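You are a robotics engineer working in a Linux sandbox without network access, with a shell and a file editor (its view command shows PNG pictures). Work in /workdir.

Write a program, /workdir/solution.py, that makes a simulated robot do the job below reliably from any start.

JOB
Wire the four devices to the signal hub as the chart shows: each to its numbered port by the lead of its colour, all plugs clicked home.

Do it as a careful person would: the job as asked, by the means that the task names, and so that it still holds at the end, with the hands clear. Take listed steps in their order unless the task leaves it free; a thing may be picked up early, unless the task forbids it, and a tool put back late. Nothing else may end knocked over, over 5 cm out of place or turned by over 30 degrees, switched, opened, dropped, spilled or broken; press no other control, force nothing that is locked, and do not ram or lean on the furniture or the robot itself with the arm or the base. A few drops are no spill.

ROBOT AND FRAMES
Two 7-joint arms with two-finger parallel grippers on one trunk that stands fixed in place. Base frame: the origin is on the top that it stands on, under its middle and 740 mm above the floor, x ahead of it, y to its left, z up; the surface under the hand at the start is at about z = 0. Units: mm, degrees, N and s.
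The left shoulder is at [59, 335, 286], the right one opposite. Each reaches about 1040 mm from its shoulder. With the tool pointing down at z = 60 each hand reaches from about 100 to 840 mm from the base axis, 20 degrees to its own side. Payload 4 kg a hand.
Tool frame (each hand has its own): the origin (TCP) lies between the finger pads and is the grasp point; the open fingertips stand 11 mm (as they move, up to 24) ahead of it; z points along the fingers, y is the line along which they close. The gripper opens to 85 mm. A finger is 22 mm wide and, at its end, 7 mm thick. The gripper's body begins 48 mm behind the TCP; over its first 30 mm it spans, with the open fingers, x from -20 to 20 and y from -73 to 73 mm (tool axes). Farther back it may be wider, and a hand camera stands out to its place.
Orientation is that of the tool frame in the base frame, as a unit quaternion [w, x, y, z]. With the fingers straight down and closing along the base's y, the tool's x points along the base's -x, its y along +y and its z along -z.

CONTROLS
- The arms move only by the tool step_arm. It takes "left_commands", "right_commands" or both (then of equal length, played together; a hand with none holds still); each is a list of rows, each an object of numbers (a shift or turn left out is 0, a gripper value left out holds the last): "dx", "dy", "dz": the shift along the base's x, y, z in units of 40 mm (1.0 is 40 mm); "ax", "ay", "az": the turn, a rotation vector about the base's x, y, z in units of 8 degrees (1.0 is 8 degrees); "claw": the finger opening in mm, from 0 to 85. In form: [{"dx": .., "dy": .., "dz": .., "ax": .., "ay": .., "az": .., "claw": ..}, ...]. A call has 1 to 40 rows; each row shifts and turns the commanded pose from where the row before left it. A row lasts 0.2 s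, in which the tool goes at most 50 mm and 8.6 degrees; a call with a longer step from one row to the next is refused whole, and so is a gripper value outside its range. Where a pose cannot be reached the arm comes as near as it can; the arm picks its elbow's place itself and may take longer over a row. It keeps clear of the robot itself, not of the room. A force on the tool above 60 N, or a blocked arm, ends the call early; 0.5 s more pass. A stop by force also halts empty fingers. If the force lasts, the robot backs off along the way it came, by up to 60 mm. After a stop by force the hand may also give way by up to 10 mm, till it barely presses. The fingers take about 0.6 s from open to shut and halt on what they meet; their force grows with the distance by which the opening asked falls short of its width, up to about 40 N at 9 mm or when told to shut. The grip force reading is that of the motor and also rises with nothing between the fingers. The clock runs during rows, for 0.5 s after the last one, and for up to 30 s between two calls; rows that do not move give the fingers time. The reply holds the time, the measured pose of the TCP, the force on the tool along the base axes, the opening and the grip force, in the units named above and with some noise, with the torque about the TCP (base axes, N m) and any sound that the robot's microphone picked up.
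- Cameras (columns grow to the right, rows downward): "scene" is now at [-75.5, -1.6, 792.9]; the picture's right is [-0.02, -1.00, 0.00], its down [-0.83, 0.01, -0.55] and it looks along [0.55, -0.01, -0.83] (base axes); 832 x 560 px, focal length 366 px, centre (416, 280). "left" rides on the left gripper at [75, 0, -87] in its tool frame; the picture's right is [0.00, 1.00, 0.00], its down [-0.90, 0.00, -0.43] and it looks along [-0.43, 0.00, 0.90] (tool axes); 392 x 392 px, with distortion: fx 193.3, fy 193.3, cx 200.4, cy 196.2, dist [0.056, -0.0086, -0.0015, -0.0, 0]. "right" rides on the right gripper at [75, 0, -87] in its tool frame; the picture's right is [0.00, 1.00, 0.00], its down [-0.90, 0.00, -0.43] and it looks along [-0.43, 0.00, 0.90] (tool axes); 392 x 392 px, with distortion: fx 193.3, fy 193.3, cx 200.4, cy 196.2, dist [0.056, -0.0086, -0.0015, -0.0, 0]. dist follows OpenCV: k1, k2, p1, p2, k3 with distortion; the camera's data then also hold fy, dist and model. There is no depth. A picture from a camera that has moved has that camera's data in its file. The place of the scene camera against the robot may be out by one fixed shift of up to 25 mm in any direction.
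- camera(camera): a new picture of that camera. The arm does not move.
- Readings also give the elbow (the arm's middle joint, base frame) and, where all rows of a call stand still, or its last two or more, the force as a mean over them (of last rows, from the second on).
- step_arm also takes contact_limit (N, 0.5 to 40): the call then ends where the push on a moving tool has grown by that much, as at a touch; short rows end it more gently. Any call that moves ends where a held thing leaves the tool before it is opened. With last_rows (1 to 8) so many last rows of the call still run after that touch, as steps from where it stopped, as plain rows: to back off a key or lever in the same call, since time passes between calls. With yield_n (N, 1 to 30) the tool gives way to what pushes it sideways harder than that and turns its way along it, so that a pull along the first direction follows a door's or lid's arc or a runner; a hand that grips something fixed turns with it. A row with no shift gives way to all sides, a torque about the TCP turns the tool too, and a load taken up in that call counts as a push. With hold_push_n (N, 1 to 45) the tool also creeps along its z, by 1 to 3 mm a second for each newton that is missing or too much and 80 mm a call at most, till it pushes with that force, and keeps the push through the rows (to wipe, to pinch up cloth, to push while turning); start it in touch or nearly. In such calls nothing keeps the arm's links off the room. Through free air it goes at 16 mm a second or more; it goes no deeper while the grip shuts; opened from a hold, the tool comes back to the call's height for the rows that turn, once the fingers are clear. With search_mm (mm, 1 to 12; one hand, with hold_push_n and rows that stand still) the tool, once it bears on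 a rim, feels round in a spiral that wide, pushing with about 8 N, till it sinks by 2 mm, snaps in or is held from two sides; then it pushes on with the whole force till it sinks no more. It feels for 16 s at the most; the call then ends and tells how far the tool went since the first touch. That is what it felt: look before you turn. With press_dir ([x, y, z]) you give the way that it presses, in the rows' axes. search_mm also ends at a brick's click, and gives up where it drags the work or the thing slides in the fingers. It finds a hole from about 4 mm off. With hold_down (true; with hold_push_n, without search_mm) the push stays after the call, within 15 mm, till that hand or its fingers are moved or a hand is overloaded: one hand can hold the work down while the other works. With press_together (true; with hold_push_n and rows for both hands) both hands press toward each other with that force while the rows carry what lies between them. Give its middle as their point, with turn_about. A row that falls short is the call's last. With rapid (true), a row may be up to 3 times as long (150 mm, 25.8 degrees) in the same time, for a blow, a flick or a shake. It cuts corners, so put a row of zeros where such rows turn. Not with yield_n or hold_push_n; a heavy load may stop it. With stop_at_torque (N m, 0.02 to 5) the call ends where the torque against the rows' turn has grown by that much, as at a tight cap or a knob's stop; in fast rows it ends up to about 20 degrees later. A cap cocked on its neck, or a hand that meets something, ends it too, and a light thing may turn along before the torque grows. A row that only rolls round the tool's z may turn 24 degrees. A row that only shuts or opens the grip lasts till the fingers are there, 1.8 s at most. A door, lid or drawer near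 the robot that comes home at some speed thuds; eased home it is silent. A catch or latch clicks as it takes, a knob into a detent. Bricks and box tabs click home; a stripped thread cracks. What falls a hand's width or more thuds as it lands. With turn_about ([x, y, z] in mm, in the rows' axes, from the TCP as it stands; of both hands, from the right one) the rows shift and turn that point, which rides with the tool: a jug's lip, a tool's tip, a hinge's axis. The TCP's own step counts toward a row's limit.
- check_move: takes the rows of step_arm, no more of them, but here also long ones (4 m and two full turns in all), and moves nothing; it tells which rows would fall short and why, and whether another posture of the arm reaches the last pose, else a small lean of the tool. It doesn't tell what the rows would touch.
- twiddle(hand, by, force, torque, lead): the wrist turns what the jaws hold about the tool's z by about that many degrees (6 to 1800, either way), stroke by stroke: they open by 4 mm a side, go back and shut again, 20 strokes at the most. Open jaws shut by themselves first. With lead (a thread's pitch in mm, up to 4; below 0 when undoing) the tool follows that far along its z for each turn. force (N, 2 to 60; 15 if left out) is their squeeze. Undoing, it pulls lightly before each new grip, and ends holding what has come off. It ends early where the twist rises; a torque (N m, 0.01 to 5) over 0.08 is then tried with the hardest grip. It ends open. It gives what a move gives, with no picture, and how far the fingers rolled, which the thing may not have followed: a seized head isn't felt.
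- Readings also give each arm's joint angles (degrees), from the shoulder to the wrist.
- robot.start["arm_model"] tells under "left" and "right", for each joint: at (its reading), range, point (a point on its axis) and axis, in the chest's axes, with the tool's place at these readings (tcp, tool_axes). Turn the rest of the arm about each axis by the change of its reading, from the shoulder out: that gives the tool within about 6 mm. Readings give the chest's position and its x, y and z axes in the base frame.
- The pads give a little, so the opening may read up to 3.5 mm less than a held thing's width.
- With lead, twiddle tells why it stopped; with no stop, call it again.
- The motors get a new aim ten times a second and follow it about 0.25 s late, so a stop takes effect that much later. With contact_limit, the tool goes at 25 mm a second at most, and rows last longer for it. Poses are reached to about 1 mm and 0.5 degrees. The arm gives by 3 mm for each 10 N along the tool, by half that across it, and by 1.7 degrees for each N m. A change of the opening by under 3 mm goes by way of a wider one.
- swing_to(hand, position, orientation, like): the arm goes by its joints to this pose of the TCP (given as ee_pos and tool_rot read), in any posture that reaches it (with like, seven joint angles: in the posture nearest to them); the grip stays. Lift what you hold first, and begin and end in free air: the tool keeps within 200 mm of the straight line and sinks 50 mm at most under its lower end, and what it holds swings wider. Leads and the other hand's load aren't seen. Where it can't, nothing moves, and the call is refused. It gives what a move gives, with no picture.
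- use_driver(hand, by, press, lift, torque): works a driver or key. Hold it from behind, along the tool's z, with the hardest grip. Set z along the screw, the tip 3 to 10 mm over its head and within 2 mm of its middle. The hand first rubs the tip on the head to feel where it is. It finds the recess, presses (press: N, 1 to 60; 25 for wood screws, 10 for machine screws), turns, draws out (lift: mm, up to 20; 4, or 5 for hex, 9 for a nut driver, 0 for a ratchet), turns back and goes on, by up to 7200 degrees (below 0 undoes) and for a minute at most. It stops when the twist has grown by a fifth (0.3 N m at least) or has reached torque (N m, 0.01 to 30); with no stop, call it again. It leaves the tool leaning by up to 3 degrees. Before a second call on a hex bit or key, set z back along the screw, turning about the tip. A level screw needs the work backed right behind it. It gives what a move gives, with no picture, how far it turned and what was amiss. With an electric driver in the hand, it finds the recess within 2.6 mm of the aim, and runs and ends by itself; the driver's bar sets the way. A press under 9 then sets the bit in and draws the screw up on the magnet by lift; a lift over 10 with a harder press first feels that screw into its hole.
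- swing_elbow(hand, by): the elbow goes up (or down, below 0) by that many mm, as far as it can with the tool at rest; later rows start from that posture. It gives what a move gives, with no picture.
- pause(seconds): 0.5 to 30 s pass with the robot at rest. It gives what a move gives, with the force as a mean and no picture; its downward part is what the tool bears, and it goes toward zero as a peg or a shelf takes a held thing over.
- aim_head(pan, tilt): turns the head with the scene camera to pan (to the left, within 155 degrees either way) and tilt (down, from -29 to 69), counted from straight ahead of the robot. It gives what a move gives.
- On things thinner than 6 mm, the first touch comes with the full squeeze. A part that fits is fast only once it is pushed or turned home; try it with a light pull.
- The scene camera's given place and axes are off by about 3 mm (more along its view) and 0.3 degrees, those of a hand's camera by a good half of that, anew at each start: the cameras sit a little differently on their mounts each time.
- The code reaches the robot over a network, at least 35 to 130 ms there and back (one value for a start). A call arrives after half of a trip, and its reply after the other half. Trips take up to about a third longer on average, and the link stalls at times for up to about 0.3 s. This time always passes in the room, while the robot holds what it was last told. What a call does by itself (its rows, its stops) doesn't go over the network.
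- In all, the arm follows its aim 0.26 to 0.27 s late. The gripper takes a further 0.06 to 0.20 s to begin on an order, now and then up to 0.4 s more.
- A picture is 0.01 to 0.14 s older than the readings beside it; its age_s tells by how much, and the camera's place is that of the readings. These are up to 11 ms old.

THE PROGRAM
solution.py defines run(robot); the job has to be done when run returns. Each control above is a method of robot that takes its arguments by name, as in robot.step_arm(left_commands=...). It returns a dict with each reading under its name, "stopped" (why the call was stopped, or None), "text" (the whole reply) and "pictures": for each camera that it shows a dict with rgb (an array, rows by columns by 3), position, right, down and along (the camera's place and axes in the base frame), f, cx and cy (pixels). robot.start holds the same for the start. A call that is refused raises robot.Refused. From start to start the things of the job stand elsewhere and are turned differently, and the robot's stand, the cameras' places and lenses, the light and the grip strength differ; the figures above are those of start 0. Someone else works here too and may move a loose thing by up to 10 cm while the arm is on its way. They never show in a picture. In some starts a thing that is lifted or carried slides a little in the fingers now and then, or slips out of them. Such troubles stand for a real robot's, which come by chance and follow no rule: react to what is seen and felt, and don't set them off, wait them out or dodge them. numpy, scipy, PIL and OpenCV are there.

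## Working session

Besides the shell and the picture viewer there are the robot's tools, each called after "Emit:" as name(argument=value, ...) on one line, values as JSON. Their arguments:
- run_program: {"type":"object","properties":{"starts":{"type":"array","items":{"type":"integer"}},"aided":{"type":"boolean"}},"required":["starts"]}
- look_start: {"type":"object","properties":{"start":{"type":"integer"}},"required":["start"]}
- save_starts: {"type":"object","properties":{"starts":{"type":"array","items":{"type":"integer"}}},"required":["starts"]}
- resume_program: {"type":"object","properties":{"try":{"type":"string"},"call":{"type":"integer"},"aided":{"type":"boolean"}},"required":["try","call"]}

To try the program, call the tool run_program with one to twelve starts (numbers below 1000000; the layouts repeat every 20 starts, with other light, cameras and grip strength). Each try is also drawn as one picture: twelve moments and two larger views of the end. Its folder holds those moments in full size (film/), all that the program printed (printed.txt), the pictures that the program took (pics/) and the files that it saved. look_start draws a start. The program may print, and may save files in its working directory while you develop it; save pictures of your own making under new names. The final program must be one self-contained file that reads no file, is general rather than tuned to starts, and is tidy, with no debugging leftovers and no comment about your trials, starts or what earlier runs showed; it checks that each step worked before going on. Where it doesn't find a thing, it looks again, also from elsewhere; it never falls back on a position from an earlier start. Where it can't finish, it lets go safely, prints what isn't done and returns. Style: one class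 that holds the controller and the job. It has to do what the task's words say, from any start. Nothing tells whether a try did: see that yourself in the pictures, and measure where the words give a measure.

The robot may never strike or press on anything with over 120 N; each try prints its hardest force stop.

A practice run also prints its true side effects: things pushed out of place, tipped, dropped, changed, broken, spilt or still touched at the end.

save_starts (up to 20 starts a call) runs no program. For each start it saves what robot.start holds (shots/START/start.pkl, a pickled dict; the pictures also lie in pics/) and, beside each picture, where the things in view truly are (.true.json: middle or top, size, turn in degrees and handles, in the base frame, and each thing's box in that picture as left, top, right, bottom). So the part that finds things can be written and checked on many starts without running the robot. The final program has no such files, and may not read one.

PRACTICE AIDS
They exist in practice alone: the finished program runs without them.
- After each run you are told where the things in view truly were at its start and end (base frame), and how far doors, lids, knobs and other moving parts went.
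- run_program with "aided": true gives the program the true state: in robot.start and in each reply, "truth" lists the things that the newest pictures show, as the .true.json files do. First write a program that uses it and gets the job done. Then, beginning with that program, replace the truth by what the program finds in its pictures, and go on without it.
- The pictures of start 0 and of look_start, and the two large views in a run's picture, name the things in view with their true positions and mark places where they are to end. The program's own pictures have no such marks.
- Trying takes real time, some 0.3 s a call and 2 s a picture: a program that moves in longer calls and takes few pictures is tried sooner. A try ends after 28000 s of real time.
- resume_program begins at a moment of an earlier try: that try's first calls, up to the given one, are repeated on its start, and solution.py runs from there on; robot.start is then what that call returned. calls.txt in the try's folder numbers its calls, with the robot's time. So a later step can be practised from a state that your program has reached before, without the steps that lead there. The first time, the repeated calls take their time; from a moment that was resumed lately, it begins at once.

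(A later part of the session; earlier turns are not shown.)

```bash
cd /workdir/dev; cat p4_plugs.py
```

```text
    # ------------------------------------------------------------------ finding plugs

    def analyse(self, pic, close_up=False):
        """The picture with how much each pixel has each lead's colour, and with the pixels that count.

        The fixtures, two of which have a lead's colour, don't count, except behind a plug in the hand.
        """
        rgb = pic["rgb"].astype(np.float32) + 1.0
        patch = plane_grid(self.bench(130, 0, 0), heading(self.yaw + 90), heading(self.yaw), 900, 240, 6.0)
        table = sample(pic, rgb, patch).reshape(-1, 3)
        table = table[(table.min(1) > 50) & (table.min(1) > 0.6 * table.max(1))]
        white = np.median(table, 0) if len(table) > 30 else np.array([162.0, 150.0, 132.0])
        balanced = rgb / white.astype(np.float32)
        hue, saturation, value = cv2.split(cv2.cvtColor(balanced, cv2.COLOR_RGB2HSV))
        pale, dark = (0.3, 0.04) if close_up else (0.15, 0.14)
        strength = np.clip((saturation - pale) / 0.33, 0, 1) * np.clip((value - dark) / (0.6 * dark), 0, 1)
        colours = {name: strength * np.clip((30 - abs(wrap(hue - own))) / 8, 0, 1) for name, own in HUES.items()}
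        hidden = np.zeros(hue.shape, np.uint8)
        for u, half in [] if close_up else self.widths:
            corners = project(pic, np.array([self.bench(n, u + side * (half + 1), z) for n in (0.5, -30, -70)
                                             for side in (-1, 0, 1) for z in (0, 40, 84)]))
            corners = corners[~np.isnan(corners[:, 0])]
            if len(corners) > 2:
                cv2.fillConvexPoly(hidden, cv2.convexHull(np.round(corners).astype(np.int32)), 1)
        return dict(pic, balanced=balanced, colours=colours,
                    open=((hidden == 0) & (value > 1.15 * dark)).astype(np.float32))

    @staticmethod
    def without(pics, plugs):
        """The pictures with the pixels of these plugs left out of account."""
        def masked(pic):
            hidden = np.zeros(pic["open"].shape, np.uint8)
            for corners in (outline(pic, plug, piece) for plug in plugs for piece in (BODY, BOOT)):
                if corners is not None:
                    cv2.fillConvexPoly(hidden, np.round(corners).astype(np.int32), 1)
            return dict(pic, open=pic["open"] * (1 - hidden))
        return [masked(pic) for pic in pics]

    @staticmethod
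    def fit_plug(pics, plug, moves, spreads):
        """Shift and turn a plug till its outline fits the pictures.

        moves gives the plug for a vector of numbers, and spreads the size that each is likely to have.
        """
        views = []
        for pic in pics:
            centre = project(pic, plug.p)
            scale = pic["f"] / max((plug.p - pic["position"]) @ pic["along"], 40.0)
            if not (0 < centre[0] < 392 and 0 < centre[1] < 392):
                continue
            low, high = np.clip([centre - 35 * scale, centre + 35 * scale], 0, 391).astype(int)
            pixels = np.mgrid[low[0]:high[0] + 1, low[1]:high[1] + 1].reshape(2, -1).T
            near = np.min([outline_distance(pic, plug, piece, pixels) for piece in (BODY, BOOT, COLLAR)], 0)
            pixels = pixels[near < 5 * scale + 1.5]
            at = (pixels[:, 1], pixels[:, 0])
            others = np.max([image[at] for name, image in pic["colours"].items() if name != plug.colour], 0)
            if pic["open"][at].mean() > 0.45:
                views.append((pic, pixels, pic["colours"][plug.colour][at],
                              pic["open"][at] * (1 - 0.8 * others), scale))
        if not views:
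            return plug._replace(match=0.0)

        def drawn(pic, pixels, trial, bleed):
            def cover(*pieces):
                distance = np.min([outline_distance(pic, trial, piece, pixels) for piece in pieces], 0)
                return np.clip(0.5 + (bleed - distance) / 1.8, 0, 1)
            if (pic["position"] - trial.p) @ trial.axis > BODY[1][0]:
                return np.minimum(cover(BODY, BOOT, STUB), np.clip(1 + bleed / 0.9 - cover(COLLAR), 0, 1))
            return cover(BODY, BOOT, STUB)

        def misfit(values):
            trial = moves(values[:-1])
            return np.concatenate([(drawn(pic, pixels, trial, values[-1]) - seen) * weight * 2.5 / max(scale, 1.0)
                                   for pic, pixels, seen, weight, scale in views] + [values / spreads])

        def slopes(values):
            here = misfit(values)
            return np.column_stack([(misfit(values + 0.15 * one) - here) / 0.15 for one in np.eye(len(values))])

        spreads = np.append(spreads, 2.0)   # the last number is how far the colour bleeds past the outline
        values = least_squares(misfit, np.zeros(len(spreads)), slopes, x_scale=spreads, max_nfev=12, xtol=3e-3).x
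        plug = moves(values[:-1])
        shared = either = 0.0
        for pic, pixels, seen, weight, _ in views:
            model = drawn(pic, pixels, plug, np.clip(values[-1], -0.7, 1.0))
            shared += (np.minimum(model, seen) * weight).sum()
            either += (np.maximum(model, seen) * weight).sum() + 0.3 * (model * (1 - weight)).sum()
        return plug._replace(match=shared / max(either, 1.0))

    def fit_level(self, pics, plug):
        """Fit a plug's place and heading; its height and pitch stay."""
        def moves(v):
            return plug._replace(p=plug.p + [v[0], v[1], 0],
                                 axis=pointing(bearing(plug.axis) + v[2], pitch_of(plug.axis)))
        return self.fit_plug(pics, plug, moves, [8.0, 8.0, 25.0])

    def fit_resting(self, pics, plug):
        """Fit a plug whose nose is on the table, while the cable may hold its tail up."""
        def moves(v):
            dip = np.radians(v[3] - pitch_of(plug.axis))
            z = max(place * np.sin(dip) + radius * np.cos(dip) for place, radius in (COLLAR[1], NOSE[1]))
            return plug._replace(p=np.append(plug.p[:2] + v[:2], z),
                                 axis=pointing(bearing(plug.axis) + v[2], -np.degrees(dip)))
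        return self.fit_plug(pics, plug, moves, [8.0, 8.0, 25.0, 15.0])

    def fit_free(self, pics, plug):
        def moves(v):
            return plug._replace(p=plug.p + v[:3],
                                 axis=pointing(bearing(plug.axis) + v[3], pitch_of(plug.axis) + v[4]))
        return self.fit_plug(pics, plug, moves, [8.0, 8.0, 4.0, 25.0, 8.0])

    @staticmethod
    def front_edge(pic, plug):
        """How far ahead of its place in plug the picture shows the body's front edge; None if it shows no body."""
        side = unit(np.cross(pic["position"] - plug.p, plug.axis))
        strip = plane_grid(plug.p + 7.2 * np.cross(plug.axis, side), side, -plug.axis, 16, 48, 0.25)

        def profile(image):
            without_gloss = cv2.morphologyEx(sample(pic, image, strip), cv2.MORPH_CLOSE, np.ones((1, 33)))
            return without_gloss[:, 22:43].mean(1) > 0.5
        own = profile(pic["colours"][plug.colour])
        labels, count = ndimage.label(profile(np.max(list(pic["colours"].values()), 0)))
        for k in range(1, count + 1):
            run = np.flatnonzero((labels == k) & own)
            if len(run) > 55:
                chroma = np.ptp(sample(pic, pic["balanced"], strip)[:, 22:43].mean(1), axis=1)
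                rise = ndimage.gaussian_filter1d(chroma, 3, order=1)
                first = max(run[0] - 14, 0)
                return 24 - (first + rise[first:run[0] + 7].argmax()) / 4 - BODY[1][0]
        return None

    @staticmethod
    def colour_share(pics, colour, points, least=1):
        """How much the pictures, counted as at least so many, show a colour at a grid of points."""
        sights = np.array([sample(pic, pic["open"], points) > 0.5 for pic in pics])
        values = np.array([sample(pic, pic["colours"][colour], points) for pic in pics])
        return (values * sights).sum(0) / np.maximum(sights.sum(0), least)

    def guess_plugs(self, pics, colour, middle, reach):
        """Ways in which a plug may lie flat within reach of middle, the likeliest first."""
        # Along the axis the body, the boot and the cable have the colour; beside and ahead there is none.
        probes = np.array([(-9, 0, 1), (9, 0, 1), (-9, 5, 0.5), (-9, -5, 0.5), (9, 5, 0.5), (9, -5, 0.5),
                           (-16, 0, 1), (-20, 0, 1), (-25, 0, 0.7), (19, 0, -1), (25, 0, -1),
                           (0, 13, -0.4), (0, -13, -0.4), (-20, 9, -0.4), (-20, -9, -0.4)])
        places = plane_grid(middle, heading(0), heading(90), 2 * reach + 1, 2 * reach + 1, 2.0).reshape(-1, 3)
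        guesses = []
        for yaw in range(0, 360, 10):
            points = places[:, None] + probes[:, :1] * heading(yaw) + probes[:, 1:2] * heading(yaw + 90)
            scores = self.colour_share(pics, colour, points) @ probes[:, 2]
            guesses += [Plug(colour, places[k], heading(yaw), scores[k] / 7) for k in np.argsort(-scores)[:40]]
        return sorted(guesses, key=lambda guess: -guess.match)

    def thick_spots(self, pic, colour):
        """Places on the table where a picture shows more of a colour than a cable's width."""
        grid = plane_grid(self.bench(150, 0, PLUG_RADIUS), heading(self.yaw + 90), heading(self.yaw), 1100, 440, 1.0)
        mask = (sample(pic, pic["colours"][colour] * pic["open"], grid) > 0.5).astype(np.uint8)
        mask = cv2.morphologyEx(cv2.morphologyEx(mask, cv2.MORPH_CLOSE, disc(1)), cv2.MORPH_OPEN, disc(5))
        labels, count = ndimage.label(mask)
        parts = [grid[labels == k] for k in range(1, count + 1)]
        spots = [part.mean(0) for part in parts if 90 < len(part) < 1600]
        return [spot for spot in spots if (abs(project(pic, spot) - 196) < 188).all()]

    def fit_lie(self, pics, plug):
        """The plainest lie of a plug that the pictures bear out: flat, with its tail up, or off the table."""
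        low = self.fit_resting(pics, self.fit_resting(pics, plug))
        if pitch_of(low.axis) > -4:
            low = self.fit_level(pics, Plug(low.colour, np.append(low.p[:2], PLUG_RADIUS), heading(bearing(low.axis))))
        free = self.fit_free(pics, plug) if low.match < 0.85 else low
        return free if free.match > low.match + 0.05 and free.p[2] > PLUG_RADIUS else low

    def fit_loose(self, pics, pic, colour, spot):
        """The plug that pic shows at spot; the other pictures tell how far along that sight line it is."""
        first, *rest = self.guess_plugs([pic], colour, spot, 4)
        rivals = [guess for guess in rest if guess.axis @ first.axis < 0.45 and guess.match > first.match - 0.22]
        seen = max((self.fit_level([pic], guess) for guess in [first] + rivals[:1]), key=lambda plug: plug.match)
        flat = self.fit_level(pics, seen)
        if flat.match > 0.85 or seen.match < 0.5:
            return flat
        line = seen.p - pic["position"]
        points = seen.p + np.arange(0, 70, 2.0)[:, None, None] * line / line[2]
        body = points + np.arange(-9, 10, 3.0)[:, None] * seen.axis
        agreement = sum(sample(view, view["colours"][colour] * view["open"], body).mean(1) for view in pics)
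        best = np.argmax(ndimage.uniform_filter1d(agreement, 7) - 0.004 * np.arange(len(points)))
        return max(flat, self.fit_lie(pics, seen._replace(p=points[best, 0])), key=lambda plug: plug.match)

    def fit_twins(self, pics, plug):
        """The best fit of two plugs that lie close together about where plug seems to be."""
        guesses = self.guess_plugs(pics, plug.colour, np.append(plug.p[:2], PLUG_RADIUS), 36)
        a = guesses[0]
        b = next((guess for guess in guesses if np.linalg.norm(guess.p - a.p) > 14), a)
        for _ in range(4):
            a, b = b, self.fit_level(self.without(pics, [b]), a)
        return sorted([a, b], key=lambda twin: -twin.match)

    def loose_plugs(self, pics):
        """The plugs that the pictures show lying loose."""
        plugs = []
        for colour in self.wiring:
            seated = [plug for plug in self.seated_plugs() if plug.colour == colour]
            found = []
            for pic in pics if len(seated) < 2 else []:
                for spot in self.thick_spots(pic, colour):
                    known = seated + [plug for plug in found if plug.match > 0.8]
                    if all(outline_distance(pic, plug, BODY, project(pic, [spot]))[0] > 2 for plug in known):
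                        found.append(self.fit_loose(pics, pic, colour, spot))
            kept = []
            for plug in sorted(found, key=lambda plug: -plug.match):
                if plug.match > 0.5 and all(np.linalg.norm(plug.p - other.p) > 13 for other in kept + seated):
                    kept.append(plug)
            if kept and not seated and (len(kept) == 1 or kept[1].match < 0.75):
                twins = self.fit_twins(pics, kept[0])
                dbg('  twins', [(np.round(self.local(t.p)), round(t.match, 2)) for t in kept + twins])
                if twins[1].match > 0.6 and np.linalg.norm(twins[0].p - twins[1].p) > 13:
                    kept = twins
            plugs += kept[:2 - len(seated)]
        return plugs

    def look_over_table(self, attempt):
        """Three pictures of the table from above; each attempt takes them from other places."""
        n, spread, turn = ((120, 150, 0), (70, 220, 20), (170, 90, -20))[attempt % 3]
        side = 1 if self.hand and self.local(self.measured().p)[1] > 0 else -1
        pics = [self.look_from([self.view_pose(self.bench(n, u, 0), self.yaw + turn + more, lean + less, distance, 10)
                                for more in (0, 25, -25, 45, -45) for less in (0, -10, 10)])
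                for u, lean, distance in ((side * spread, 3, 290), (0, 17, 330), (-side * spread, 3, 290))]
        return [self.analyse(pic) for pic in pics if pic is not None]

    def find_table_end(self, pics):
        """How far in front of the row the table gives way to the floor."""
        grid = plane_grid(self.bench(310, 0, 0), heading(self.yaw + 90), heading(self.yaw), 400, 300, 1.0)
        views = np.array([sample(pic, pic["balanced"], grid).mean(2) for pic in pics])
        brightness = np.ma.median(np.ma.masked_equal(np.hstack(views), 0), axis=1).filled(0)
        return self.local(grid[ndimage.gaussian_filter1d(brightness, 3, order=1).argmin(), 0])[0]

    def check_sockets(self, attempt):
        """Look at all sockets from above and note which hold their plug. Returns the plugs that stand out."""
        turn = (0, 20, -20)[attempt % 3]
        places = [self.u_of(socket) for socket in range(8)]
        middles = [np.mean([u for u in places if np.sign(round(u / 200)) == side]) for side in (-1, 0, 1)]
        if self.hand and self.local(self.measured().p)[1] > 0:
            middles.reverse()
        pics = [self.look_from([self.view_pose(self.bench(SEATED_N, u, SOCKET_Z), self.yaw + turn + more, 0, 300, 15)
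                                for more in (0, 30, -30)]) for u in middles]
        pics = [self.analyse(pic, close_up=True) for pic in pics if pic is not None]
        if not pics:
            return []
        homes = {socket: self.in_socket(colour, socket) for colour, ends in self.wiring.items() for socket in ends}
        edges = {socket: self.front_edge(min(pics, key=lambda pic: np.linalg.norm(pic["position"] - home.p)), home)
                 for socket, home in homes.items()}
        edges = {socket: edge for socket, edge in edges.items() if edge is not None and -13 < edge < 5}
        usual = np.clip(np.median([*edges.values(), 0.5]), -0.5, 1.5)    # takes out the cameras' own offset
        dbg('   sockets', round(usual, 2), {k: float(e) for k, e in sorted(edges.items())})
        self.seated = {socket: homes[socket].colour for socket, edge in edges.items()
                       if usual - edge < (1.2, 2.5, 3.0, 3.5, 4.0)[self.presses[socket]]}
        return [(homes[socket]._replace(p=homes[socket].p + edge * homes[socket].axis), socket)
                for socket, edge in edges.items() if socket not in self.seated]
```

```bash
cd /workdir/dev; cat p5_plan.py
```

```text
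    # ------------------------------------------------------------------ planning a pick

    @staticmethod
    def hand_shape(opening):
        """Points on the outside of a hand and its camera, in the tool frame."""
        half = opening / 2
        sections = [(FINGERTIP, 11, half + 7), (12, 11, half + 8), (0, 11, half + 10), (-12, 12, half + 13),
                    (-19, 14, half + 25), (-26, 14, half + 33), (-40, 14, half + 38), (-55, 20, 61),
                    (-70, 20, 67), (-85, 20, 56)]
        points = [(a * x, b * y, z) for z, x, y in sections for a in (-1, 0, 1) for b in (-1, -0.7, 0.7, 1)]
        points += [(radius * np.cos(a), radius * np.sin(a), z) for a in np.radians(np.arange(0, 360, 30))
                   for z, radius in ((-80, 38), (-110, 39), (-140, 42), (-170, 47), (-210, 47))]
        points += itertools.product((58, 92), (-17, 17), (-78, -115))
        points += itertools.product((45, 75), (-45, 0, 45), (-150, -180))
        return np.array(points, float)

    def clearance(self, poses, opening, plugs=()):
        """How far the hand, in any of the poses, keeps from the fixtures and from these plugs."""
        shape = self.hand_shape(opening)
        points = np.vstack([shape @ tool_axes(pose).T + pose.p for pose in poses])
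        local = self.local(points)
        boxes = [((-80, -self.widths[0][1], 0), (0, self.widths[0][1], 90))]
        for u, half in self.widths[1:]:
            boxes += [((-80, u - half, 0), (0, u + half, 138)), ((-55, u - 23, 0), (-8, u + 23, 225))]
        gaps = []
        for low, high in boxes:
            outside = np.maximum(low - local, local - high)
            gaps.append((np.linalg.norm(np.maximum(outside, 0), axis=1) + np.minimum(outside.max(1), 0)).min())
        for plug in plugs:
            along = np.clip((points - plug.p) @ plug.axis, -12, 26)
            gaps.append(np.linalg.norm(points - plug.p - along[:, None] * plug.axis, axis=1).min() - PLUG_RADIUS)
        return min(gaps)

    def swept_clearance(self, hand, poses, opening):
        return self.clearance(self.route(hand, poses), opening)

    def in_socket(self, colour, socket):
        return Plug(colour, self.sockets[socket] + SEATED_N * heading(self.yaw), -heading(self.yaw))

    def seated_plugs(self):
        return [self.in_socket(colour, socket) for socket, colour in self.seated.items()]

    def obstacles(self, plugs):
        """These plugs, the seated ones, and the stiff cable behind each of those."""
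        seated = self.seated_plugs()
        return plugs + seated + [plug._replace(p=plug.p - 22 * plug.axis) for plug in seated]

    def grasp_clearance(self, pose, opening, obstacles):
        """How far the hand keeps from obstacles while it comes down to a pose; below 0 if it would shut on one."""
        shut = self.clearance([pose], 10, obstacles)
        if shut < 0:
            return shut
        return self.clearance([self.backed_off(pose, back) for back in (0, 15, 40, 70)], opening, obstacles)

    @staticmethod
    def in_tool(plug, pose):
        axes = tool_axes(pose)
        return plug._replace(p=(plug.p - pose.p) @ axes, axis=plug.axis @ axes)

    @staticmethod
    def in_base(held, pose):
        axes = tool_axes(pose)
        return held._replace(p=pose.p + axes @ held.p, axis=axes @ held.axis)

    @staticmethod
    def grasp_pose(plug, lean=20, roll=0, opening=32, along=0, skew=0):
        """The pose with the plug's axis as deep between the pads as the table allows, and that depth."""
        pose = Pose(plug.p + along * plug.axis, bearing(-plug.axis) + skew, lean, roll)
        axes = tool_axes(pose)
        corner = 11 * abs(axes[2, 0]) + (opening / 2 + 7) * abs(axes[2, 1])
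        depth = min((pose.p[2] - 1.3 - corner) / -axes[2, 2], 9.0)
        return pose._replace(p=pose.p - (FINGERTIP - depth) * axes[:, 2]), depth

    def gripped(self, plug, pose):
        """The plug in the tool's frame, once the closing pads have centred it and turned it into line."""
        yaw = pose.yaw + 180 * (plug.axis @ heading(pose.yaw) < 0)
        held = self.in_tool(plug._replace(axis=pointing(yaw, pitch_of(plug.axis))), pose)
        return held._replace(p=held.p * [1, 0, 1], axis=unit(held.axis * [1, 0, 1]))

    @staticmethod
    def holding_at(held, goal, back=0.0, up=0.0):
        """The pose that has the held plug at goal, or so far back along its axis and up from there."""
        sense = np.sign(held.axis[0])
        pose = Pose(goal.p - back * goal.axis + up * UP, bearing(sense * goal.axis), -sense * pitch_of(held.axis))
        return pose._replace(p=pose.p - tool_axes(pose) @ held.p)

    def carry_way(self, grasp, held, goal, socket):
        """The poses from a grasp to a place in front of the socket or, with none, just above goal.

        The plug first comes out from under the sockets, and far enough for the hand to turn.
        """
        def at_least(pose, n):
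            return pose._replace(p=pose.p + max(n - self.local(pose.p)[0], 0) * heading(self.yaw))
        drawn = self.backed_off(grasp, 19)
        if socket is None:
            return [drawn, self.holding_at(held, goal, 0, 19)]
        over = self.holding_at(held, goal, 36, CARRY_Z - SOCKET_Z)
        lifted = at_least(drawn, 85 + 0.8 * max(abs(wrap(grasp.yaw - self.yaw)) - 90, 0))
        return [drawn, at_least(drawn, 75), self.raised(lifted._replace(roll=0.0), over.p[2]), over,
                self.holding_at(held, goal, 24)]

    @staticmethod
    def cables_in_way(pics, colour, pose, opening):
        """How much of the fingers' way down the lead of this colour may take up, and how much the others."""
        if not pics:
            return 0.0, 0.0
        x, y, z = np.meshgrid(np.arange(-11, 12, 2.0), np.linspace(-1, 1, 23) * (opening / 2 + 7),
                              FINGERTIP - np.arange(0, 64, 2.5), indexing="ij")
        points = (np.stack([x, y, z], -1) @ tool_axes(pose).T + pose.p).reshape(-1, z.shape[2], 3)
        beside = (abs(y) > 13).reshape(points.shape[:2]) & (points[..., 2] < 9)
        sights = np.array([sample(pic, pic["open"], points) for pic in pics]) > 0.5
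        shown = np.array([sample(pic, np.dstack(list(pic["colours"].values())), points) for pic in pics])
        taken = np.where(sights[..., None], shown, 1.0).min(0) * sights.any(0)[..., None]
        own = list(HUES).index(colour)
        return (taken[..., own] * beside).mean(0).max(), np.delete(taken, own, 2).max(2).mean(0).max()

    def grasps(self, plug, for_socket):
        """The ways to grasp a plug as (cost, pose, opening), the plainest first."""
        leans = (20, 14, 27, 34, 40) + (() if for_socket else (5,))
        styles = [(roll, opening, along, 0) for roll in (0, 7, -7, 14, -14) for opening in (32, 25)
                  for along in (0, -5, 6)]
        skews = (15, -15, 30, -30) + (() if for_socket else (45, -45))
        styles += [(roll, 25 + abs(skew) / 2, 2, skew) for roll in (0, 7, -7) for skew in skews]
        options = []
        for lean, (roll, opening, along, skew), flip in itertools.product(leans, styles, (0, 180)[:2 - for_socket]):
            pose, depth = self.grasp_pose(plug, lean, roll, opening, along, skew + flip)
            if depth > 0.5 - 3.0 * np.sin(np.radians(lean)):
                options.append((abs(lean - 20) / 10 + abs(roll) / 6 + max(32 - opening, 0) / 14 + abs(along) / 8
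                                + abs(skew) / (8 if for_socket else 15) + flip / 180, pose, opening))
        return sorted(options, key=lambda option: option[0])

    def plan_pick(self, plug, goals, socket, others, pics, hands=HANDS):
        """The best way to take a plug to one of the goals, given as (cost, goal) from the best on; or None.

        Another lead between the fingers would be dragged along: that matters less on a short way.
        """
        obstacles = self.obstacles(others)
        best, limit = None, np.inf
        for cost, pose, opening in self.grasps(plug, socket is not None):
            if cost + goals[0][0] >= limit:
                break
            gap = self.grasp_clearance(pose, opening, obstacles)
            cost += max(7 - gap, 0) ** 2 / 10
            if gap < 0 or cost + goals[0][0] >= limit:
                continue
            own, strange = self.cables_in_way(pics, plug.colour, pose, opening)
            cost += 25 * own + (25 if socket is None else 90) * strange
            held = self.gripped(plug, pose)
            for (extra, goal), hand in itertools.product(goals, hands):
                home = self.holding_at(held, goal)
                total = cost + extra + 0.7 * (hand != self.hand) + 10 * (abs(self.turn_between(hand, pose, home)) > 180)
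                if total >= limit or self.clearance([home], 30) < 2:
                    continue
                way = [pose, *self.carry_way(pose, held, goal, socket), home]
                room = self.room(hand, [self.backed_off(pose, 70), *way])
                total += max(14 - room, 0) / 4
                if room > 0 and total < limit and self.swept_clearance(hand, way, 16) > 0:
                    best, limit = Pick(total, hand, pose, opening, plug, goal, socket), total
        return best

    # ------------------------------------------------------------------ choosing what to do next

    def u_of(self, socket):
        return self.local(self.sockets[socket])[1]

    def overhang(self, sockets, point):
        """From 0 to 1: how much a lead that is plugged into these one or two sockets will hang over a point."""
        low, high = min(map(self.u_of, sockets)), max(map(self.u_of, sockets))
        apex = (75 + np.sqrt(max((CABLE_LENGTH - 80) ** 2 - (high - low) ** 2, 0)) / 2, (low + high) / 2)
        corners = np.array([(20, low), (75, low), apex, (75, high), (20, high)])
        arch = np.vstack([np.linspace(a, b, 20) for a, b in zip(corners, corners[1:])])
        place = self.local(point)[:2]
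        near = np.exp(-(np.linalg.norm(arch - place, axis=1).min() / 38) ** 2)
        return max(near, 0.25 * (low < place[1] < high and place[0] < apex[0]))

    def exposure(self, plug):
        """How much the other leads that have one end in will hang over a plug, once they have both."""
        return sum(self.overhang(ends, plug.p) for colour, ends in self.wiring.items()
                   if colour != plug.colour and (ends[0] in self.seated) != (ends[1] in self.seated))

    def choices(self, plug, others):
        """The sockets for a loose plug as (drawback, socket), the one that leaves no loop in the lead first.

        A lead had best go into its device first, above all if its other plug might end under the hub's
        ports. It should not be strung over plugs that are still to be taken, nor across their way.
        """
        device, port = self.wiring[plug.colour]
        mates = [other for other in others if other.colour == plug.colour]
        strangers = [other for other in others if other.colour != plug.colour]
        hub_first = 7 + 7 * any(self.local(mate.p)[0] < 70 for mate in mates)
        outbound = [(self.local(other.p)[1], self.u_of(self.wiring[other.colour][0])) for other in strangers
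                    if not any(end in self.seated for end in self.wiring[other.colour])]
        options = []
        for socket, other_end in ((device, port), (port, device)):
            strung = [socket, other_end] if other_end in self.seated else [socket]
            drawback = ((5 + 3 * len(strung)) * sum(self.overhang(strung, other.p) for other in strangers)
                        + 2.5 * sum(min(way) < self.u_of(socket) < max(way) for way in outbound))
            if other_end not in self.seated:
                drawback += 1 + (300 - abs(self.u_of(device))) / 60 + hub_first * (socket == port)
            span = self.u_of(other_end) - self.u_of(socket)
            looped = any(side_of(plug, mate) * span > 0 for mate in mates)
            if socket not in self.seated:
                options.append((looped, drawback + looped * abs(span) / 16, socket))
        return [option[1:] for option in sorted(options)]

    def better_spots(self, plug, others, pics, trouble):
        """Places nearby from which a plug gets to its socket with much less trouble, as (cost, spot), the best first.

        The lead's other plug may be drawn along its own axis on the way, and is to stay on its side.
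        A lead with one end in tends to spring back, most of all along its cable or where it did before.
        """
        goal = self.in_socket(plug.colour, self.choices(plug, others)[0][1])
        anchors = [self.sockets[end] for end in self.wiring[plug.colour] if end in self.seated]
        mates = [other for other in others if other.colour == plug.colour]
        spots = []
        for distance, way, turn in itertools.product((35, 60, 95), range(0, 360, 45), (0, 35, -35, 70, -70)):
            spot = Plug(plug.colour, np.append((plug.p + distance * heading(self.yaw + way))[:2], PLUG_RADIUS),
                        heading(bearing(plug.axis) + turn))
            n, u, _ = self.local(spot.p)
            if (not (45 < n < self.table_end - 45 and abs(u) < 330)
                    or any(np.linalg.norm(spot.p - end) > 320 for end in anchors)
                    or any(side_of(mate, plug) != side_of(mate, spot) for mate in mates[:1])):
                continue
            pose, _ = self.grasp_pose(spot)
            home = self.holding_at(self.gripped(spot, pose), goal)
            room = max(min(self.posture(hand, step)[0] for step in (self.raised(pose, 120), home)) for hand in HANDS)
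            drawn = [mate._replace(p=mate.p + share * (spot.p - plug.p) @ mate.axis * mate.axis)
                     for mate in mates for share in (0.5, 1.0)]
            gap = self.grasp_clearance(pose, 40, self.obstacles(others + drawn))
            cost = max(10 - room, 0) / 2 + max(12 - gap, 0) / 2 + 8 * self.exposure(spot)
            if gap > 0 and cost < trouble - 3:
                cost += 60 * self.cables_in_way(pics, plug.colour, pose, 44)[1]
            if gap > 0 and cost < trouble - 3:
                effort = distance / 60 + abs(turn) / 100 + abs(wrap(pose.yaw - self.yaw)) / 120
                effort += sum(4 * max(unit(spot.p - plug.p) @ futile, 0) ** 4
                              for futile in [-plug.axis] + self.shifts[plug.colour] if anchors)
                spots.append(((cost + effort) / 2, spot))
        return sorted(spots, key=lambda option: option[0])[:20]

    def cable_points(self, pics, colour):
        """Places where the pictures show a lead's cable on or just over the table, as (clearness, point, yaw)."""
        yaws = np.arange(0, 180, 6)
        rays = np.array([np.outer(np.arange(-14, 15, 2), heading(yaw)) for yaw in yaws])
        for z in (CABLE_RADIUS, 9, 16, 23):
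            grid = plane_grid(self.bench(self.table_end / 2, 0, z), heading(self.yaw + 90), heading(self.yaw),
                              900, self.table_end - 30, 1.0)
            ridge = cv2.GaussianBlur(self.colour_share(pics, colour, grid, 2), (0, 0), 1.5)
            for point in grid[(ridge == cv2.dilate(ridge, disc(4))) & (ridge > 0.4)]:
                support = self.colour_share(pics, colour, point + rays, 2).mean(1)
                if support.max() > (0.5 if z == CABLE_RADIUS else 0.75):
                    yield support.max(), point, yaws[support.argmax()]

    def plan_drag(self, colour, near, shift, plugs, pics):
        """The best way to take a lead by its cable near a point and to shift it; or None."""
        obstacles = self.obstacles(plugs)
        places = [(np.linalg.norm(point - near) / 15 + point[2] / 12 + 3 * (1 - clearness), point, yaw)
                  for clearness, point, yaw in self.cable_points(pics, colour)
                  if all(np.linalg.norm(point - plug.p) > 38 for plug in plugs)]
        best, limit = None, np.inf
        for (cost, point, yaw), flip, lean in itertools.product(sorted(places, key=lambda place: place[0]),
                                                                (0, 180), (0, 10)):
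            if cost >= limit:
                break
            pose = Pose(np.append(point[:2], CABLE_RADIUS), yaw + flip, lean)
            pose = self.backed_off(pose, FINGERTIP - CABLE_RADIUS + 11 * np.sin(np.radians(lean)))
            lifted = self.raised(pose, pose.p[2] + 25)
            n, u, z = self.local(lifted.p + shift)
            way = [lifted, lifted._replace(p=self.bench(min(n, self.table_end - 35), u, z))]
            if self.grasp_clearance(pose, 24, obstacles) < 3 or self.clearance(way, 4) < 3:
                continue
            cost += lean / 10 + 25 * sum(self.cables_in_way(pics, colour, pose, 24))
            for hand in HANDS:
                total = cost + 0.7 * (hand != self.hand)
                if total < limit and self.room(hand, [self.raised(pose, 170), pose, *way]) > 6:
                    best, limit = Drag(total, hand, pose, 24, colour, way), total
        return best

    def crossing(self, pics, colour):
        """Where along the row a lead hangs over the table's edge, or None."""
        grid = plane_grid(self.bench(self.table_end + 3, 0, 5), heading(self.yaw + 90), UP, 1000, 36, 1.0)
        share = cv2.GaussianBlur(self.colour_share(pics, colour, grid, 2), (0, 0), 1.0)
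        return self.local(grid.reshape(-1, 3)[share.argmax()])[1] if share.max() > 0.55 else None

    def plan_rescue(self, colour, pics):
        """A way to fetch back a lead that hangs over the table's edge; or None.

        The cable is taken just beyond the edge and lifted till its plug is over the table. It is then
        laid down to one side, so that the plug trails toward the socket that it is meant for.
        """
        u = self.crossing(pics, colour)
        if u is None:
            return None
        start, finish = sorted(self.wiring[colour], key=lambda end: end not in self.seated)
        root = self.u_of(start) if start in self.seated else u
        side = np.sign(self.u_of(finish) - self.u_of(start))
        options = []
        for sense, aside, turn, flip, hand in itertools.product((1, -1), (150, 110), (80, 40, 0), (0, 180), HANDS):
            places = ((self.table_end + 17, u, -5, 0), (self.table_end + 17, u, 45, 0),
                      (self.table_end - 35, (u + root) / 2, 170, 0), (110, root + sense * 60, 235, 0),
                      (110, root - sense * aside / 2, 190, turn / 2), (125, root - sense * aside, 50, turn))
            pose, *way = [Pose(self.bench(*place), self.yaw + flip + sense * yaw, 0.0) for *place, yaw in places]
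            if self.room(hand, [self.raised(pose, 170), pose, *way]) > 4 and self.swept_clearance(hand, way, 4) > 5:
                cost = (150 - aside) / 30 + 3 * (sense != side) + (80 - turn) / 40 + 0.7 * (hand != self.hand)
                options.append(Drag(cost, hand, pose, 40, colour, way))
        return min(options, key=lambda option: option.cost, default=None)

    def misses_of(self, plug):
        return sum(miss.colour == plug.colour and np.linalg.norm(miss.p - plug.p) < 20 for miss in self.misses)

    def doubt(self, plug):
        """The drawback of going for a plug that is poorly seen, or that was missed where it lies."""
        return 10 * max(0.8 - plug.match, 0) + 4 * self.misses_of(plug) ** 2

    def ways_aside(self, plug, spots, others, pics):
        """Ways to get a plug to one of the spots, by itself or by its cable, as (drawback, way or None)."""
        if not spots:
            return []
        again = 3 * len(self.shifts[plug.colour])
        pick = self.plan_pick(plug, spots, None, others, pics)
        ways = [(3 + again + self.doubt(plug), pick)]
        if not pick or pick.cost + self.doubt(plug) > 4:
            shift = (spots[0][1].p - plug.p) * [1, 1, 0]
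            ways.append((7 + again + spots[0][0], self.plan_drag(plug.colour, plug.p - 45 * plug.axis,
                                                                 shift + 20 * unit(shift), others + [plug], pics)))
        return ways

    def remedies(self, plug, others, pics, trouble):
        """Ways to make a plug easier to take: it goes to a better spot, or its mate makes room for that."""
        ways = self.ways_aside(plug, self.better_spots(plug, others, pics, trouble), others, pics)
        mate = next((other for other in others if other.colour == plug.colour), None)
        if mate is None or any(way and way.cost < 4 for _, way in ways):
            return ways
        strangers = [other for other in others if other is not mate]
        spots = self.better_spots(plug, strangers, pics, trouble)
        wanted = spots and self.plan_pick(plug, spots, None, strangers, [])
        if wanted:
            spots = self.better_spots(mate, strangers + [plug, wanted.goal], pics, 8)
            ways += [(drawback + 1, way) for drawback, way in self.ways_aside(mate, spots, strangers + [plug], pics)]
        return ways

    def next_step(self, plugs, pics):
        """The best thing to do next: a plug into a socket, or a lead to a better place on the table; or None."""
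        on_table = Counter(plug.colour for plug in plugs + self.seated_plugs() if self.local(plug.p)[0] < self.table_end)
        options = [(3 * len(self.shifts[colour]) - 6, self.plan_rescue(colour, pics))
                   for colour in self.wiring if on_table[colour] < 2]
        for plug in plugs:
            others = [other for other in plugs if other is not plug]
            choices = self.choices(plug, others)
            picks = [self.plan_pick(plug, [(0, self.in_socket(plug.colour, socket))], socket, others, pics)
                     for _, socket in choices]
            options += [(drawback + self.doubt(plug), pick) for (drawback, _), pick in zip(choices, picks)]
            trouble = 8 * self.exposure(plug) + 7 * self.misses_of(plug)
            mate_first = choices[0][1] < 4 and any(other.colour == plug.colour for other in others)
            if not mate_first:
                trouble += 0.7 * picks[0].cost if picks[0] else 20
            remedies = self.remedies(plug, others, pics, trouble) if trouble > 6 else []
            dbg('   option', plug.colour, np.round(self.local(plug.p)), [(s, round(float(d), 1), p and round(float(p.cost), 1)) for (d, s), p in zip(choices, picks)], 'trouble', round(trouble, 1), [(round(float(d), 1), p and (type(p).__name__, round(float(p.cost), 1))) for d, p in remedies])
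            options += remedies
        ways = [way._replace(cost=way.cost + drawback) for drawback, way in options if way]
        return min((way for way in ways if way.cost < 50), key=lambda way: way.cost, default=None)

    def blind_drag(self, plugs, pics):
        """A way to draw a lead out from the row, where a plug that can't be seen or taken most likely is; or None."""
        for tries, colour in sorted((len(self.shifts[colour]), colour) for colour in self.open_colours()):
            places = [plug.p for plug in plugs if plug.colour == colour]
            near = places[0] if places else self.bench(0, self.u_of(self.wiring[colour][tries % 2]), 0)
            way = (45, -45, 80, -80, 0)[tries % 5] * np.sign(self.u_of(self.wiring[colour][0]))
            drag = tries < 14 and self.plan_drag(colour, near, 85 * heading(self.yaw + way), plugs, pics)
            if drag:
                return drag
        return None
```

```bash
cd /workdir/dev; cat p6_job.py; cat build.sh t2.py t5.py harness.py; cat /tmp/e8.py
```

```text
    # ------------------------------------------------------------------ handling a plug

    def holding(self):
        return 13.5 < self.gap() < 18.5

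    def nudge(self, shift, limit):
        """Shift the hand till it meets a force of limit. True if it did meet that."""
        now = self.measured()
        self.move(now._replace(p=now.p + shift), stride=4, contact_limit=limit)
        return bool(self.state["stopped"])

    def put_down(self, n=40):
        """Lower whatever the hand holds onto the table, at least n in front of the sockets."""
        if self.squeezing and self.gap() > 0.8:
            now = self.measured()
            if self.local(now.p)[0] < n:
                self.nudge((n + 5 - self.local(now.p)[0]) * heading(self.yaw), 5)
            lowest = (self.hand_shape(self.gap()) @ tool_axes(now).T + now.p)[:, 2].min()
            self.nudge((2.5 - lowest) * UP, 4)

    def withdraw(self):
        """Let go and draw the hand back along its fingers. A cable that hangs on them is given slack."""
        if self.squeezing:
            self.grip(min(max(self.gap() + 10, 28), 85))
        for _ in range(4):
            now = self.measured()
            if now.p[2] > 150:
                return
            clear = self.backed_off(now, 30 * (now.p[2] < 110))
            if self.move(clear, self.raised(self.backed_off(clear, 30), 170), contact_limit=6):
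                return
            self.in_doubt = True
            n, u, _ = self.local(self.origin + self.state[self.hand + "_contact_force"])
            dbg('snag', np.round([n, u, _], 1))
            self.nudge(self.bench(max(75 - self.local(self.measured().p)[0], 0), 40 * np.sign(u), -5) - self.origin, 6)

    def approach(self, hand, pose, opening):
        """Bring the open hand to 70 mm short of a grasp."""
        near = self.backed_off(pose, 70)
        return self.go(hand, self.raised(near, 170), near, claw=opening + 14)

    def grasp(self, pick):
        """Go down around a plug and shut the fingers. Returns the plug in the tool's frame, or None."""
        above = self.backed_off(pick.pose, 28)
        self.move(self.backed_off(pick.pose, 55), above, claw=pick.opening)
        self.settle(above)
        self.move(pick.pose, contact_limit=8)
        dbg('arrival', round(self.off(pick.pose), 1))
        if self.off(pick.pose) > 4:
            return None
        self.grip(0)
        return self.gripped(pick.plug, self.measured()) if self.holding() else None

    def look_again(self, pick, others, pics):
        """The pick, planned anew with a close picture; None if the plug is no longer there."""
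        pic = self.analyse(self.picture())
        *wide, close = self.without(pics + [pic], others)
        plug = self.fit_level([close], self.fit_level([close], pick.plug))
        if plug.match < 0.5 or np.linalg.norm(plug.p - pick.plug.p) > 12:
            dbg('gone', round(plug.match, 2), np.round(plug.p - pick.plug.p, 1))
            return None
        plug = self.fit_level([close], self.fit_lie(wide + [close], plug))
        dbg('refit', round(plug.match, 2), np.round(plug.p - pick.plug.p, 1), round(pitch_of(plug.axis)), vs_truth(plug, self.robot.truth))
        return self.plan_pick(plug, [(0, pick.goal)], pick.socket, others, pics + [pic], [self.hand])

    def check_hold(self, held):
        """The held plug as a picture shows it; None if it is far from where the fingers took it."""
        edge = self.front_edge(self.analyse(self.picture(), close_up=True), self.in_base(held, self.measured()))
        dbg('held', np.round(held.p, 1), round(pitch_of(held.axis), 1), 'edge', edge, 'truth', held_truth(self, held))
        if edge is None or abs(edge) > min(6 + 2 * self.setbacks[held.colour], 9):
            return None
        return held._replace(p=held.p + 0.7 * edge * held.axis)

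    def tip_depth(self, held, goal):
        """How deep the held plug's tip is in the socket that goal sits in."""
        return (self.in_base(held, self.measured()).p - goal.p) @ goal.axis + TIP - SEATED_N

    def push_home(self, goal, rock=True):
        """Push the held plug, whose tip is in its socket, till it clicks; if it binds, rock it a little."""
        if not self.clicked:
            self.nudge(40 * goal.axis, 20)
        for tilt in (4, 4, 4, -16, -4) if rock else ():
            if self.clicked or not self.holding():
                break
            ax, ay, _ = map(float, heading(self.yaw + 90) * tilt / 8 / 4)
            self.send([{"ax": ax, "ay": ay}] * 4 + [{}], hold_push_n=22, press_dir=goal.axis.tolist(),
                      turn_about=(goal.p + SEATED_N * goal.axis - self.measured().p).tolist())
            dbg('rock', tilt, self.clicked)

    def plug_in(self, held, goal):
        """Put the held plug into the socket before it. True if it went in."""
        self.settle(self.holding_at(held, goal, 18))
        self.clicked = False
        self.nudge(26 * goal.axis, 6)
        dbg('touch depth', round(self.tip_depth(held, goal), 1))
        if self.holding() and not self.clicked and self.tip_depth(held, goal) < 5:
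            self.send([{}] * 5, hold_push_n=20, search_mm=6, press_dir=goal.axis.tolist())
            dbg('search', round(self.tip_depth(held, goal), 1))
        entered = self.clicked or (self.holding() and self.tip_depth(held, goal) > 5)
        if entered:
            self.push_home(goal)
        dbg('end depth', round(self.tip_depth(held, goal), 1), self.clicked)
        self.in_doubt |= not self.clicked
        return entered

    def handle(self, pick, others, pics):
        """Carry out a pick. True if the plug got where it was to go; if not, it is laid on the table."""
        dbg('PICK', pick.plug.colour, np.round(self.local(pick.plug.p)), 'to', pick.socket, np.round(self.local(pick.goal.p)), round(pick.cost, 1), pick.hand, pick.pose.lean, pick.pose.roll, pick.opening)
        pick = self.approach(pick.hand, pick.pose, pick.opening) and self.look_again(pick, others, pics)
        dbg('replan', pick and (round(pick.cost, 1), pick.pose.lean, pick.pose.roll, pick.opening))
        held = pick and self.grasp(pick)
        if not held:
            return False
        way = self.carry_way(self.measured(), held, pick.goal, pick.socket)
        arrived = self.move(*way, contact_limit=min(7 + 3 * self.setbacks[held.colour], 16)) and self.holding()
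        if pick.socket is None:
            self.shifts[held.colour].append(unit(pick.goal.p - pick.plug.p))
            self.put_down()
            return arrived
        held = arrived and self.check_hold(held)
        if held and self.plug_in(held, pick.goal):
            self.seated[pick.socket] = pick.plug.colour
            return True
        self.setbacks[pick.plug.colour] += 1
        self.put_down(100)
        return False

    def press_in(self, plug, socket):
        """Take hold of a plug that stands out of its socket and push it home."""
        self.presses[socket] += 1
        goal = self.in_socket(plug.colour, socket)
        pick = self.plan_pick(plug, [(0, goal)], socket, [], [])
        dbg('PRESS', plug.colour, socket, pick and pick[:4])
        if pick and self.approach(pick.hand, pick.pose, pick.opening):
            self.clicked = False
            if self.grasp(pick):
                self.push_home(goal, rock=self.presses[socket] > 1)
            self.withdraw()

    def drag_lead(self, drag):
        """Take a lead by its cable, draw it along and lay it down."""
        dbg('DRAG', drag.colour, drag.hand, np.round(self.local(drag.pose.p)), round(wrap(drag.pose.yaw - self.yaw)), drag.pose.lean, np.round(self.local(drag.way[-1].p)), round(drag.cost, 1))
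        self.shifts[drag.colour].append(unit(drag.way[-1].p - drag.way[0].p))
        if not self.approach(drag.hand, drag.pose, drag.opening):
            return
        self.move(self.backed_off(drag.pose, 40), claw=drag.opening)
        self.move(self.backed_off(drag.pose, -1), stride=4, contact_limit=3)
        dbg('arrival', round(self.off(drag.pose), 1))
        if self.off(drag.pose) > 12:
            return
        if self.local(drag.pose.p)[0] > self.table_end:
            self.nudge(-12 * heading(self.yaw), 2)      # a hanging cable may hug the table's side
        self.grip(0)
        dbg('cable gap', self.gap())
        if 0.8 < self.gap() < drag.opening / 2:
            self.move(*drag.way, stride=10, contact_limit=5)
            self.put_down()

    # ------------------------------------------------------------------ the job

    def open_colours(self):
        return [colour for colour, ends in self.wiring.items() if not all(end in self.seated for end in ends)]

    def find_work(self):
        """Look over the table, from elsewhere too if need be. Returns a step or None, the plugs and the pictures."""
        pics = []
        for attempt in range(3):
            pics += self.look_over_table(attempt)
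            self.table_end = self.table_end or self.find_table_end(pics)
            plugs = self.loose_plugs(pics)
            for p in plugs: dbg('  plug', p.colour, np.round(self.local(p.p)), round(wrap(bearing(p.axis) - self.yaw)), round(pitch_of(p.axis)), round(p.match, 2), vs_truth(p, self.robot.truths))
            step = self.next_step(plugs, pics)
            if step:
                break
        return step, plugs, pics

    def inspect(self, attempt):
        """Check all sockets by eye, and push home the plugs that stand out. True if that changed anything."""
        before = dict(self.seated)
        proud = [(plug, socket) for plug, socket in self.check_sockets(attempt) if self.presses[socket] < 4]
        for plug, socket in proud:
            self.press_in(plug, socket)
        self.in_doubt = bool(proud)
        return self.in_doubt or self.seated != before

    def wire(self):
        """Work till the pictures show every plug home in its socket."""
        checks = itertools.count()
        for _ in range(45):
            if self.in_doubt or not self.open_colours():
                self.inspect(next(checks))
                if not self.open_colours():
                    return
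                continue
            step, plugs, pics = self.find_work()
            if step is None and not self.inspect(next(checks)):
                step = self.blind_drag(plugs, pics)
            if isinstance(step, Drag):
                self.drag_lead(step)
            elif step and not self.handle(step, [plug for plug in plugs if plug is not step.plug], pics):
                dbg('MISS')
                self.misses.append(step.plug)
            self.withdraw()
        raise Unfinished("the plugs could not all be put in")

    def clear_hands(self):
        """Put down whatever the hand holds, and park it."""
        if self.hand and self.origin is not None:
            self.put_down()
            self.withdraw()
        self.park()

    def run(self):
        try:
            for self.hand in HANDS:
                self.park()
            self.spot_row()
            self.find_hub()
            self.read_chart(self.survey())
            dbg(self.local(np.array(self.sockets)).T, self.widths, self.wiring)
            self.wire()
            print("All four devices are wired as the chart shows.")
        except (Unfinished, self.robot.Refused) as trouble:
            print(f"Not done: {trouble}. Leads not yet wired: {', '.join(self.open_colours() or HUES)}.")
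        self.clear_hands()
#!/bin/bash
cd /workdir; cat dev/p[0-9]_*.py > dev/core_dbg.py; grep -v -E '^\s*(for p in plugs: )?dbg\(' dev/core_dbg.py > dev/core.py
cat dev/core_dbg.py dev/harness.py dev/$1 > solution.py; python3 -m py_compile solution.py dev/core.py
def run(robot):
    r=Logged(robot); j=HubWiring(r); r.job=j
    try: j.run(); print(len(j.seated),'seated',len(j.misses),'misses',{k:len(v) for k,v in j.shifts.items() if v},dict(j.setbacks),dict(j.presses))
    except Exception: dbg(traceback.format_exc()); print(traceback.format_exc()[-400:])
    finally: r.save()
class Rough(HubWiring):
    spoiled=False
    def find_work(self):
        step,plugs,pics=super().find_work()
        colour=list(HUES)[int(abs(self.robot.start['left_ee_pos'][0]+self.robot.start['right_ee_pos'][1])*10)%4]
        ends=[e for e in self.wiring[colour] if e in self.seated]
        mate=[p for p in plugs if p.colour==colour]
        if not self.spoiled and len(ends)==1 and mate:
            p=mate[0]; u=self.u_of(ends[0]); others=[q for q in plugs if q is not p]
            goals=[(k*0.3+abs(t)/60,Plug(colour,self.bench(n,u+du,8),heading(self.yaw+t))) for k,(n,du) in enumerate(((360,0),(340,-60*np.sign(u)),(320,0),(320,-100*np.sign(u)))) for t in (0,45,-45,90,-90)]
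            pick=self.plan_pick(p,sorted(goals,key=lambda g:g[0]),None,others,pics)
            if pick:
                self.spoiled=True; dbg('SPOIL',colour); print('spoiled',colour)
                self.handle(pick,others,pics); self.withdraw(); self.shifts[colour].clear()
                return super().find_work()
        return step,plugs,pics
def run(robot):
    r=Logged(robot); j=Rough(r); r.job=j
    try: j.run(); print(len(j.seated),'seated',len(j.misses),'misses',{k:len(v) for k,v in j.shifts.items() if v},dict(j.setbacks),dict(j.presses))
    except Exception: dbg(traceback.format_exc()); print(traceback.format_exc()[-400:])
    finally: r.save()


import pickle, traceback, time
_dbg=open('dbg.txt','w')
def dbg(*a):
    print(*a,file=_dbg); _dbg.flush()
class Logged:
    def __init__(s, robot):
        s._r = robot; s.log = []; s.start = robot.start; s.Refused = robot.Refused; s.last = robot.start; s.truth = robot.start.get('truth'); s.n = 0; s.job=None; s.truths=[]; s.t0=time.time(); s.c0=time.process_time()
    def __getattr__(s, name):
        f = getattr(s._r, name)
        def call(**kw):
            import sys
            r = f(**kw); s.n += 1
            names=[]; fr=sys._getframe(1)
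            while fr and len(names)<4:
                if fr.f_code.co_name in ('run','wire','find_work'): break
                if fr.f_code.co_name not in ('picture','send','call','<listcomp>','move','look_from'): names.append(fr.f_code.co_name)
                fr=fr.f_back
            who = '/'.join(names)
            if 'truth' in r:
                if name=='camera': s.truths=(r['truth'] or [])+(s.truth or [])
                s.truth = r['truth']
            if name == 'camera':
                d = dict(r['pictures'][kw['camera']]); d['cam'] = d['hand'] = kw['camera']; d['tag'] = who; d['truth'] = r.get('truth'); d['call']=s.n
                d['read'] = {k: v for k, v in s.last.items() if k not in ('pictures', 'truth', 'text', 'arm_model')}
                j=s.job
                if j is not None: d['job']=pickle.loads(pickle.dumps({k:v for k,v in j.__dict__.items() if k in('origin','yaw','mount','sockets','seated','wiring','hand','widths','shifts','table_end')}))
                dbg(f'  [pic {len(s.log)}] #{s.n} {who}', r.get('heard') or '')
                s.log.append(d)
            elif name != 'check_move':
                s.last = r
                h = kw.get('hand') or ('left' if 'left_commands' in kw else 'right')
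                p=np.array(r[h+'_ee_pos']); j=s.job
                if j is not None and j.origin is not None: p=j.local(p)
                dbg(f"  #{s.n} t{r['time']:.0f} {name[:5]} {h[0]} {who[:36]} p{np.round(p).astype(int).tolist()} q{np.round(r[h+'_joint angles']).astype(int).tolist()} F{r[h+'_contact_force']} g{r[h+'_finger_gap']}", r.get('heard') or '', (r['stopped'] or '')[:110].replace('the force on the tool changed by as much as was asked; the commanded pose now','CONTACT'))
            return r
        return call
    def save(s):
        dbg('real',round(time.time()-s.t0),'cpu',round(time.process_time()-s.c0))
        for d in s.log: d['rgb'] = cv2.imencode('.png', d['rgb'])[1]
        pickle.dump(s.log, open('log.pkl', 'wb'))
np.set_printoptions(precision=1,suppress=True,linewidth=200)
def vs_truth(pl,T):
    c=[t for t in T or [] if t['name']==pl.colour+' plug']
    if not c: return None
    t=min(c,key=lambda t:np.linalg.norm(pl.p+7.5*pl.axis-t['centre']))
    e=pl.p+7.5*pl.axis-t['centre']; s=np.cross(UP,pl.axis)
    return np.array([e@pl.axis,e@s,e[2],(bearing(pl.axis)-t.get('yaw',0))%180-90,90-t.get('tilt',0)])
def held_truth(j,held):
    return vs_truth(j.in_base(held,j.measured()),j.robot.truth)
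import sys,re; sys.path.insert(0,'/workdir/dev')
from offline import *
def show(run,idx,misses=0,shifts=None,quiet=False):
    log=load(run)
    if isinstance(idx,int): idx=[idx,idx+1,idx+2]
    j=job_at(log,idx[-1]); j.hand=log[idx[-1]]['hand']; j.shifts=defaultdict(list)
    if quiet: C.dbg=lambda *a:None
    t=time.time(); pics=[pic_at(j,log,i) for i in idx]; j.table_end=j.find_table_end(pics); pl=j.loose_plugs(pics); t1=time.time(); j.misses=pl*misses; pk=j.next_step(pl,pics)
    if isinstance(pk,Drag): print(run,idx[0],round(j.table_end),'DRAG',pk.colour,pk.hand,np.round(j.local(pk.pose.p)),np.round(j.local(pk.way[-1].p)),round(pk.cost,1),'t',round(time.time()-t1,1)); return
    print(run,idx[0],round(j.table_end),'PICK',pk and (pk.plug.colour,np.round(j.local(pk.plug.p)),round(wrap(bearing(pk.plug.axis)-j.yaw)),'to',pk.socket,np.round(j.local(pk.goal.p)),round(wrap(bearing(pk.goal.axis)-j.yaw)),round(float(pk.cost),1),pk.hand,round(wrap(pk.pose.yaw-j.yaw)),pk.pose[2:],pk.opening),'t',round(t1-t,1),round(time.time()-t1,1))
if __name__=='__main__':
  for a in sys.argv[1:]:
    run,*ii=a.split(':')
    for i in ii: show(run,int(i),quiet=True)
```

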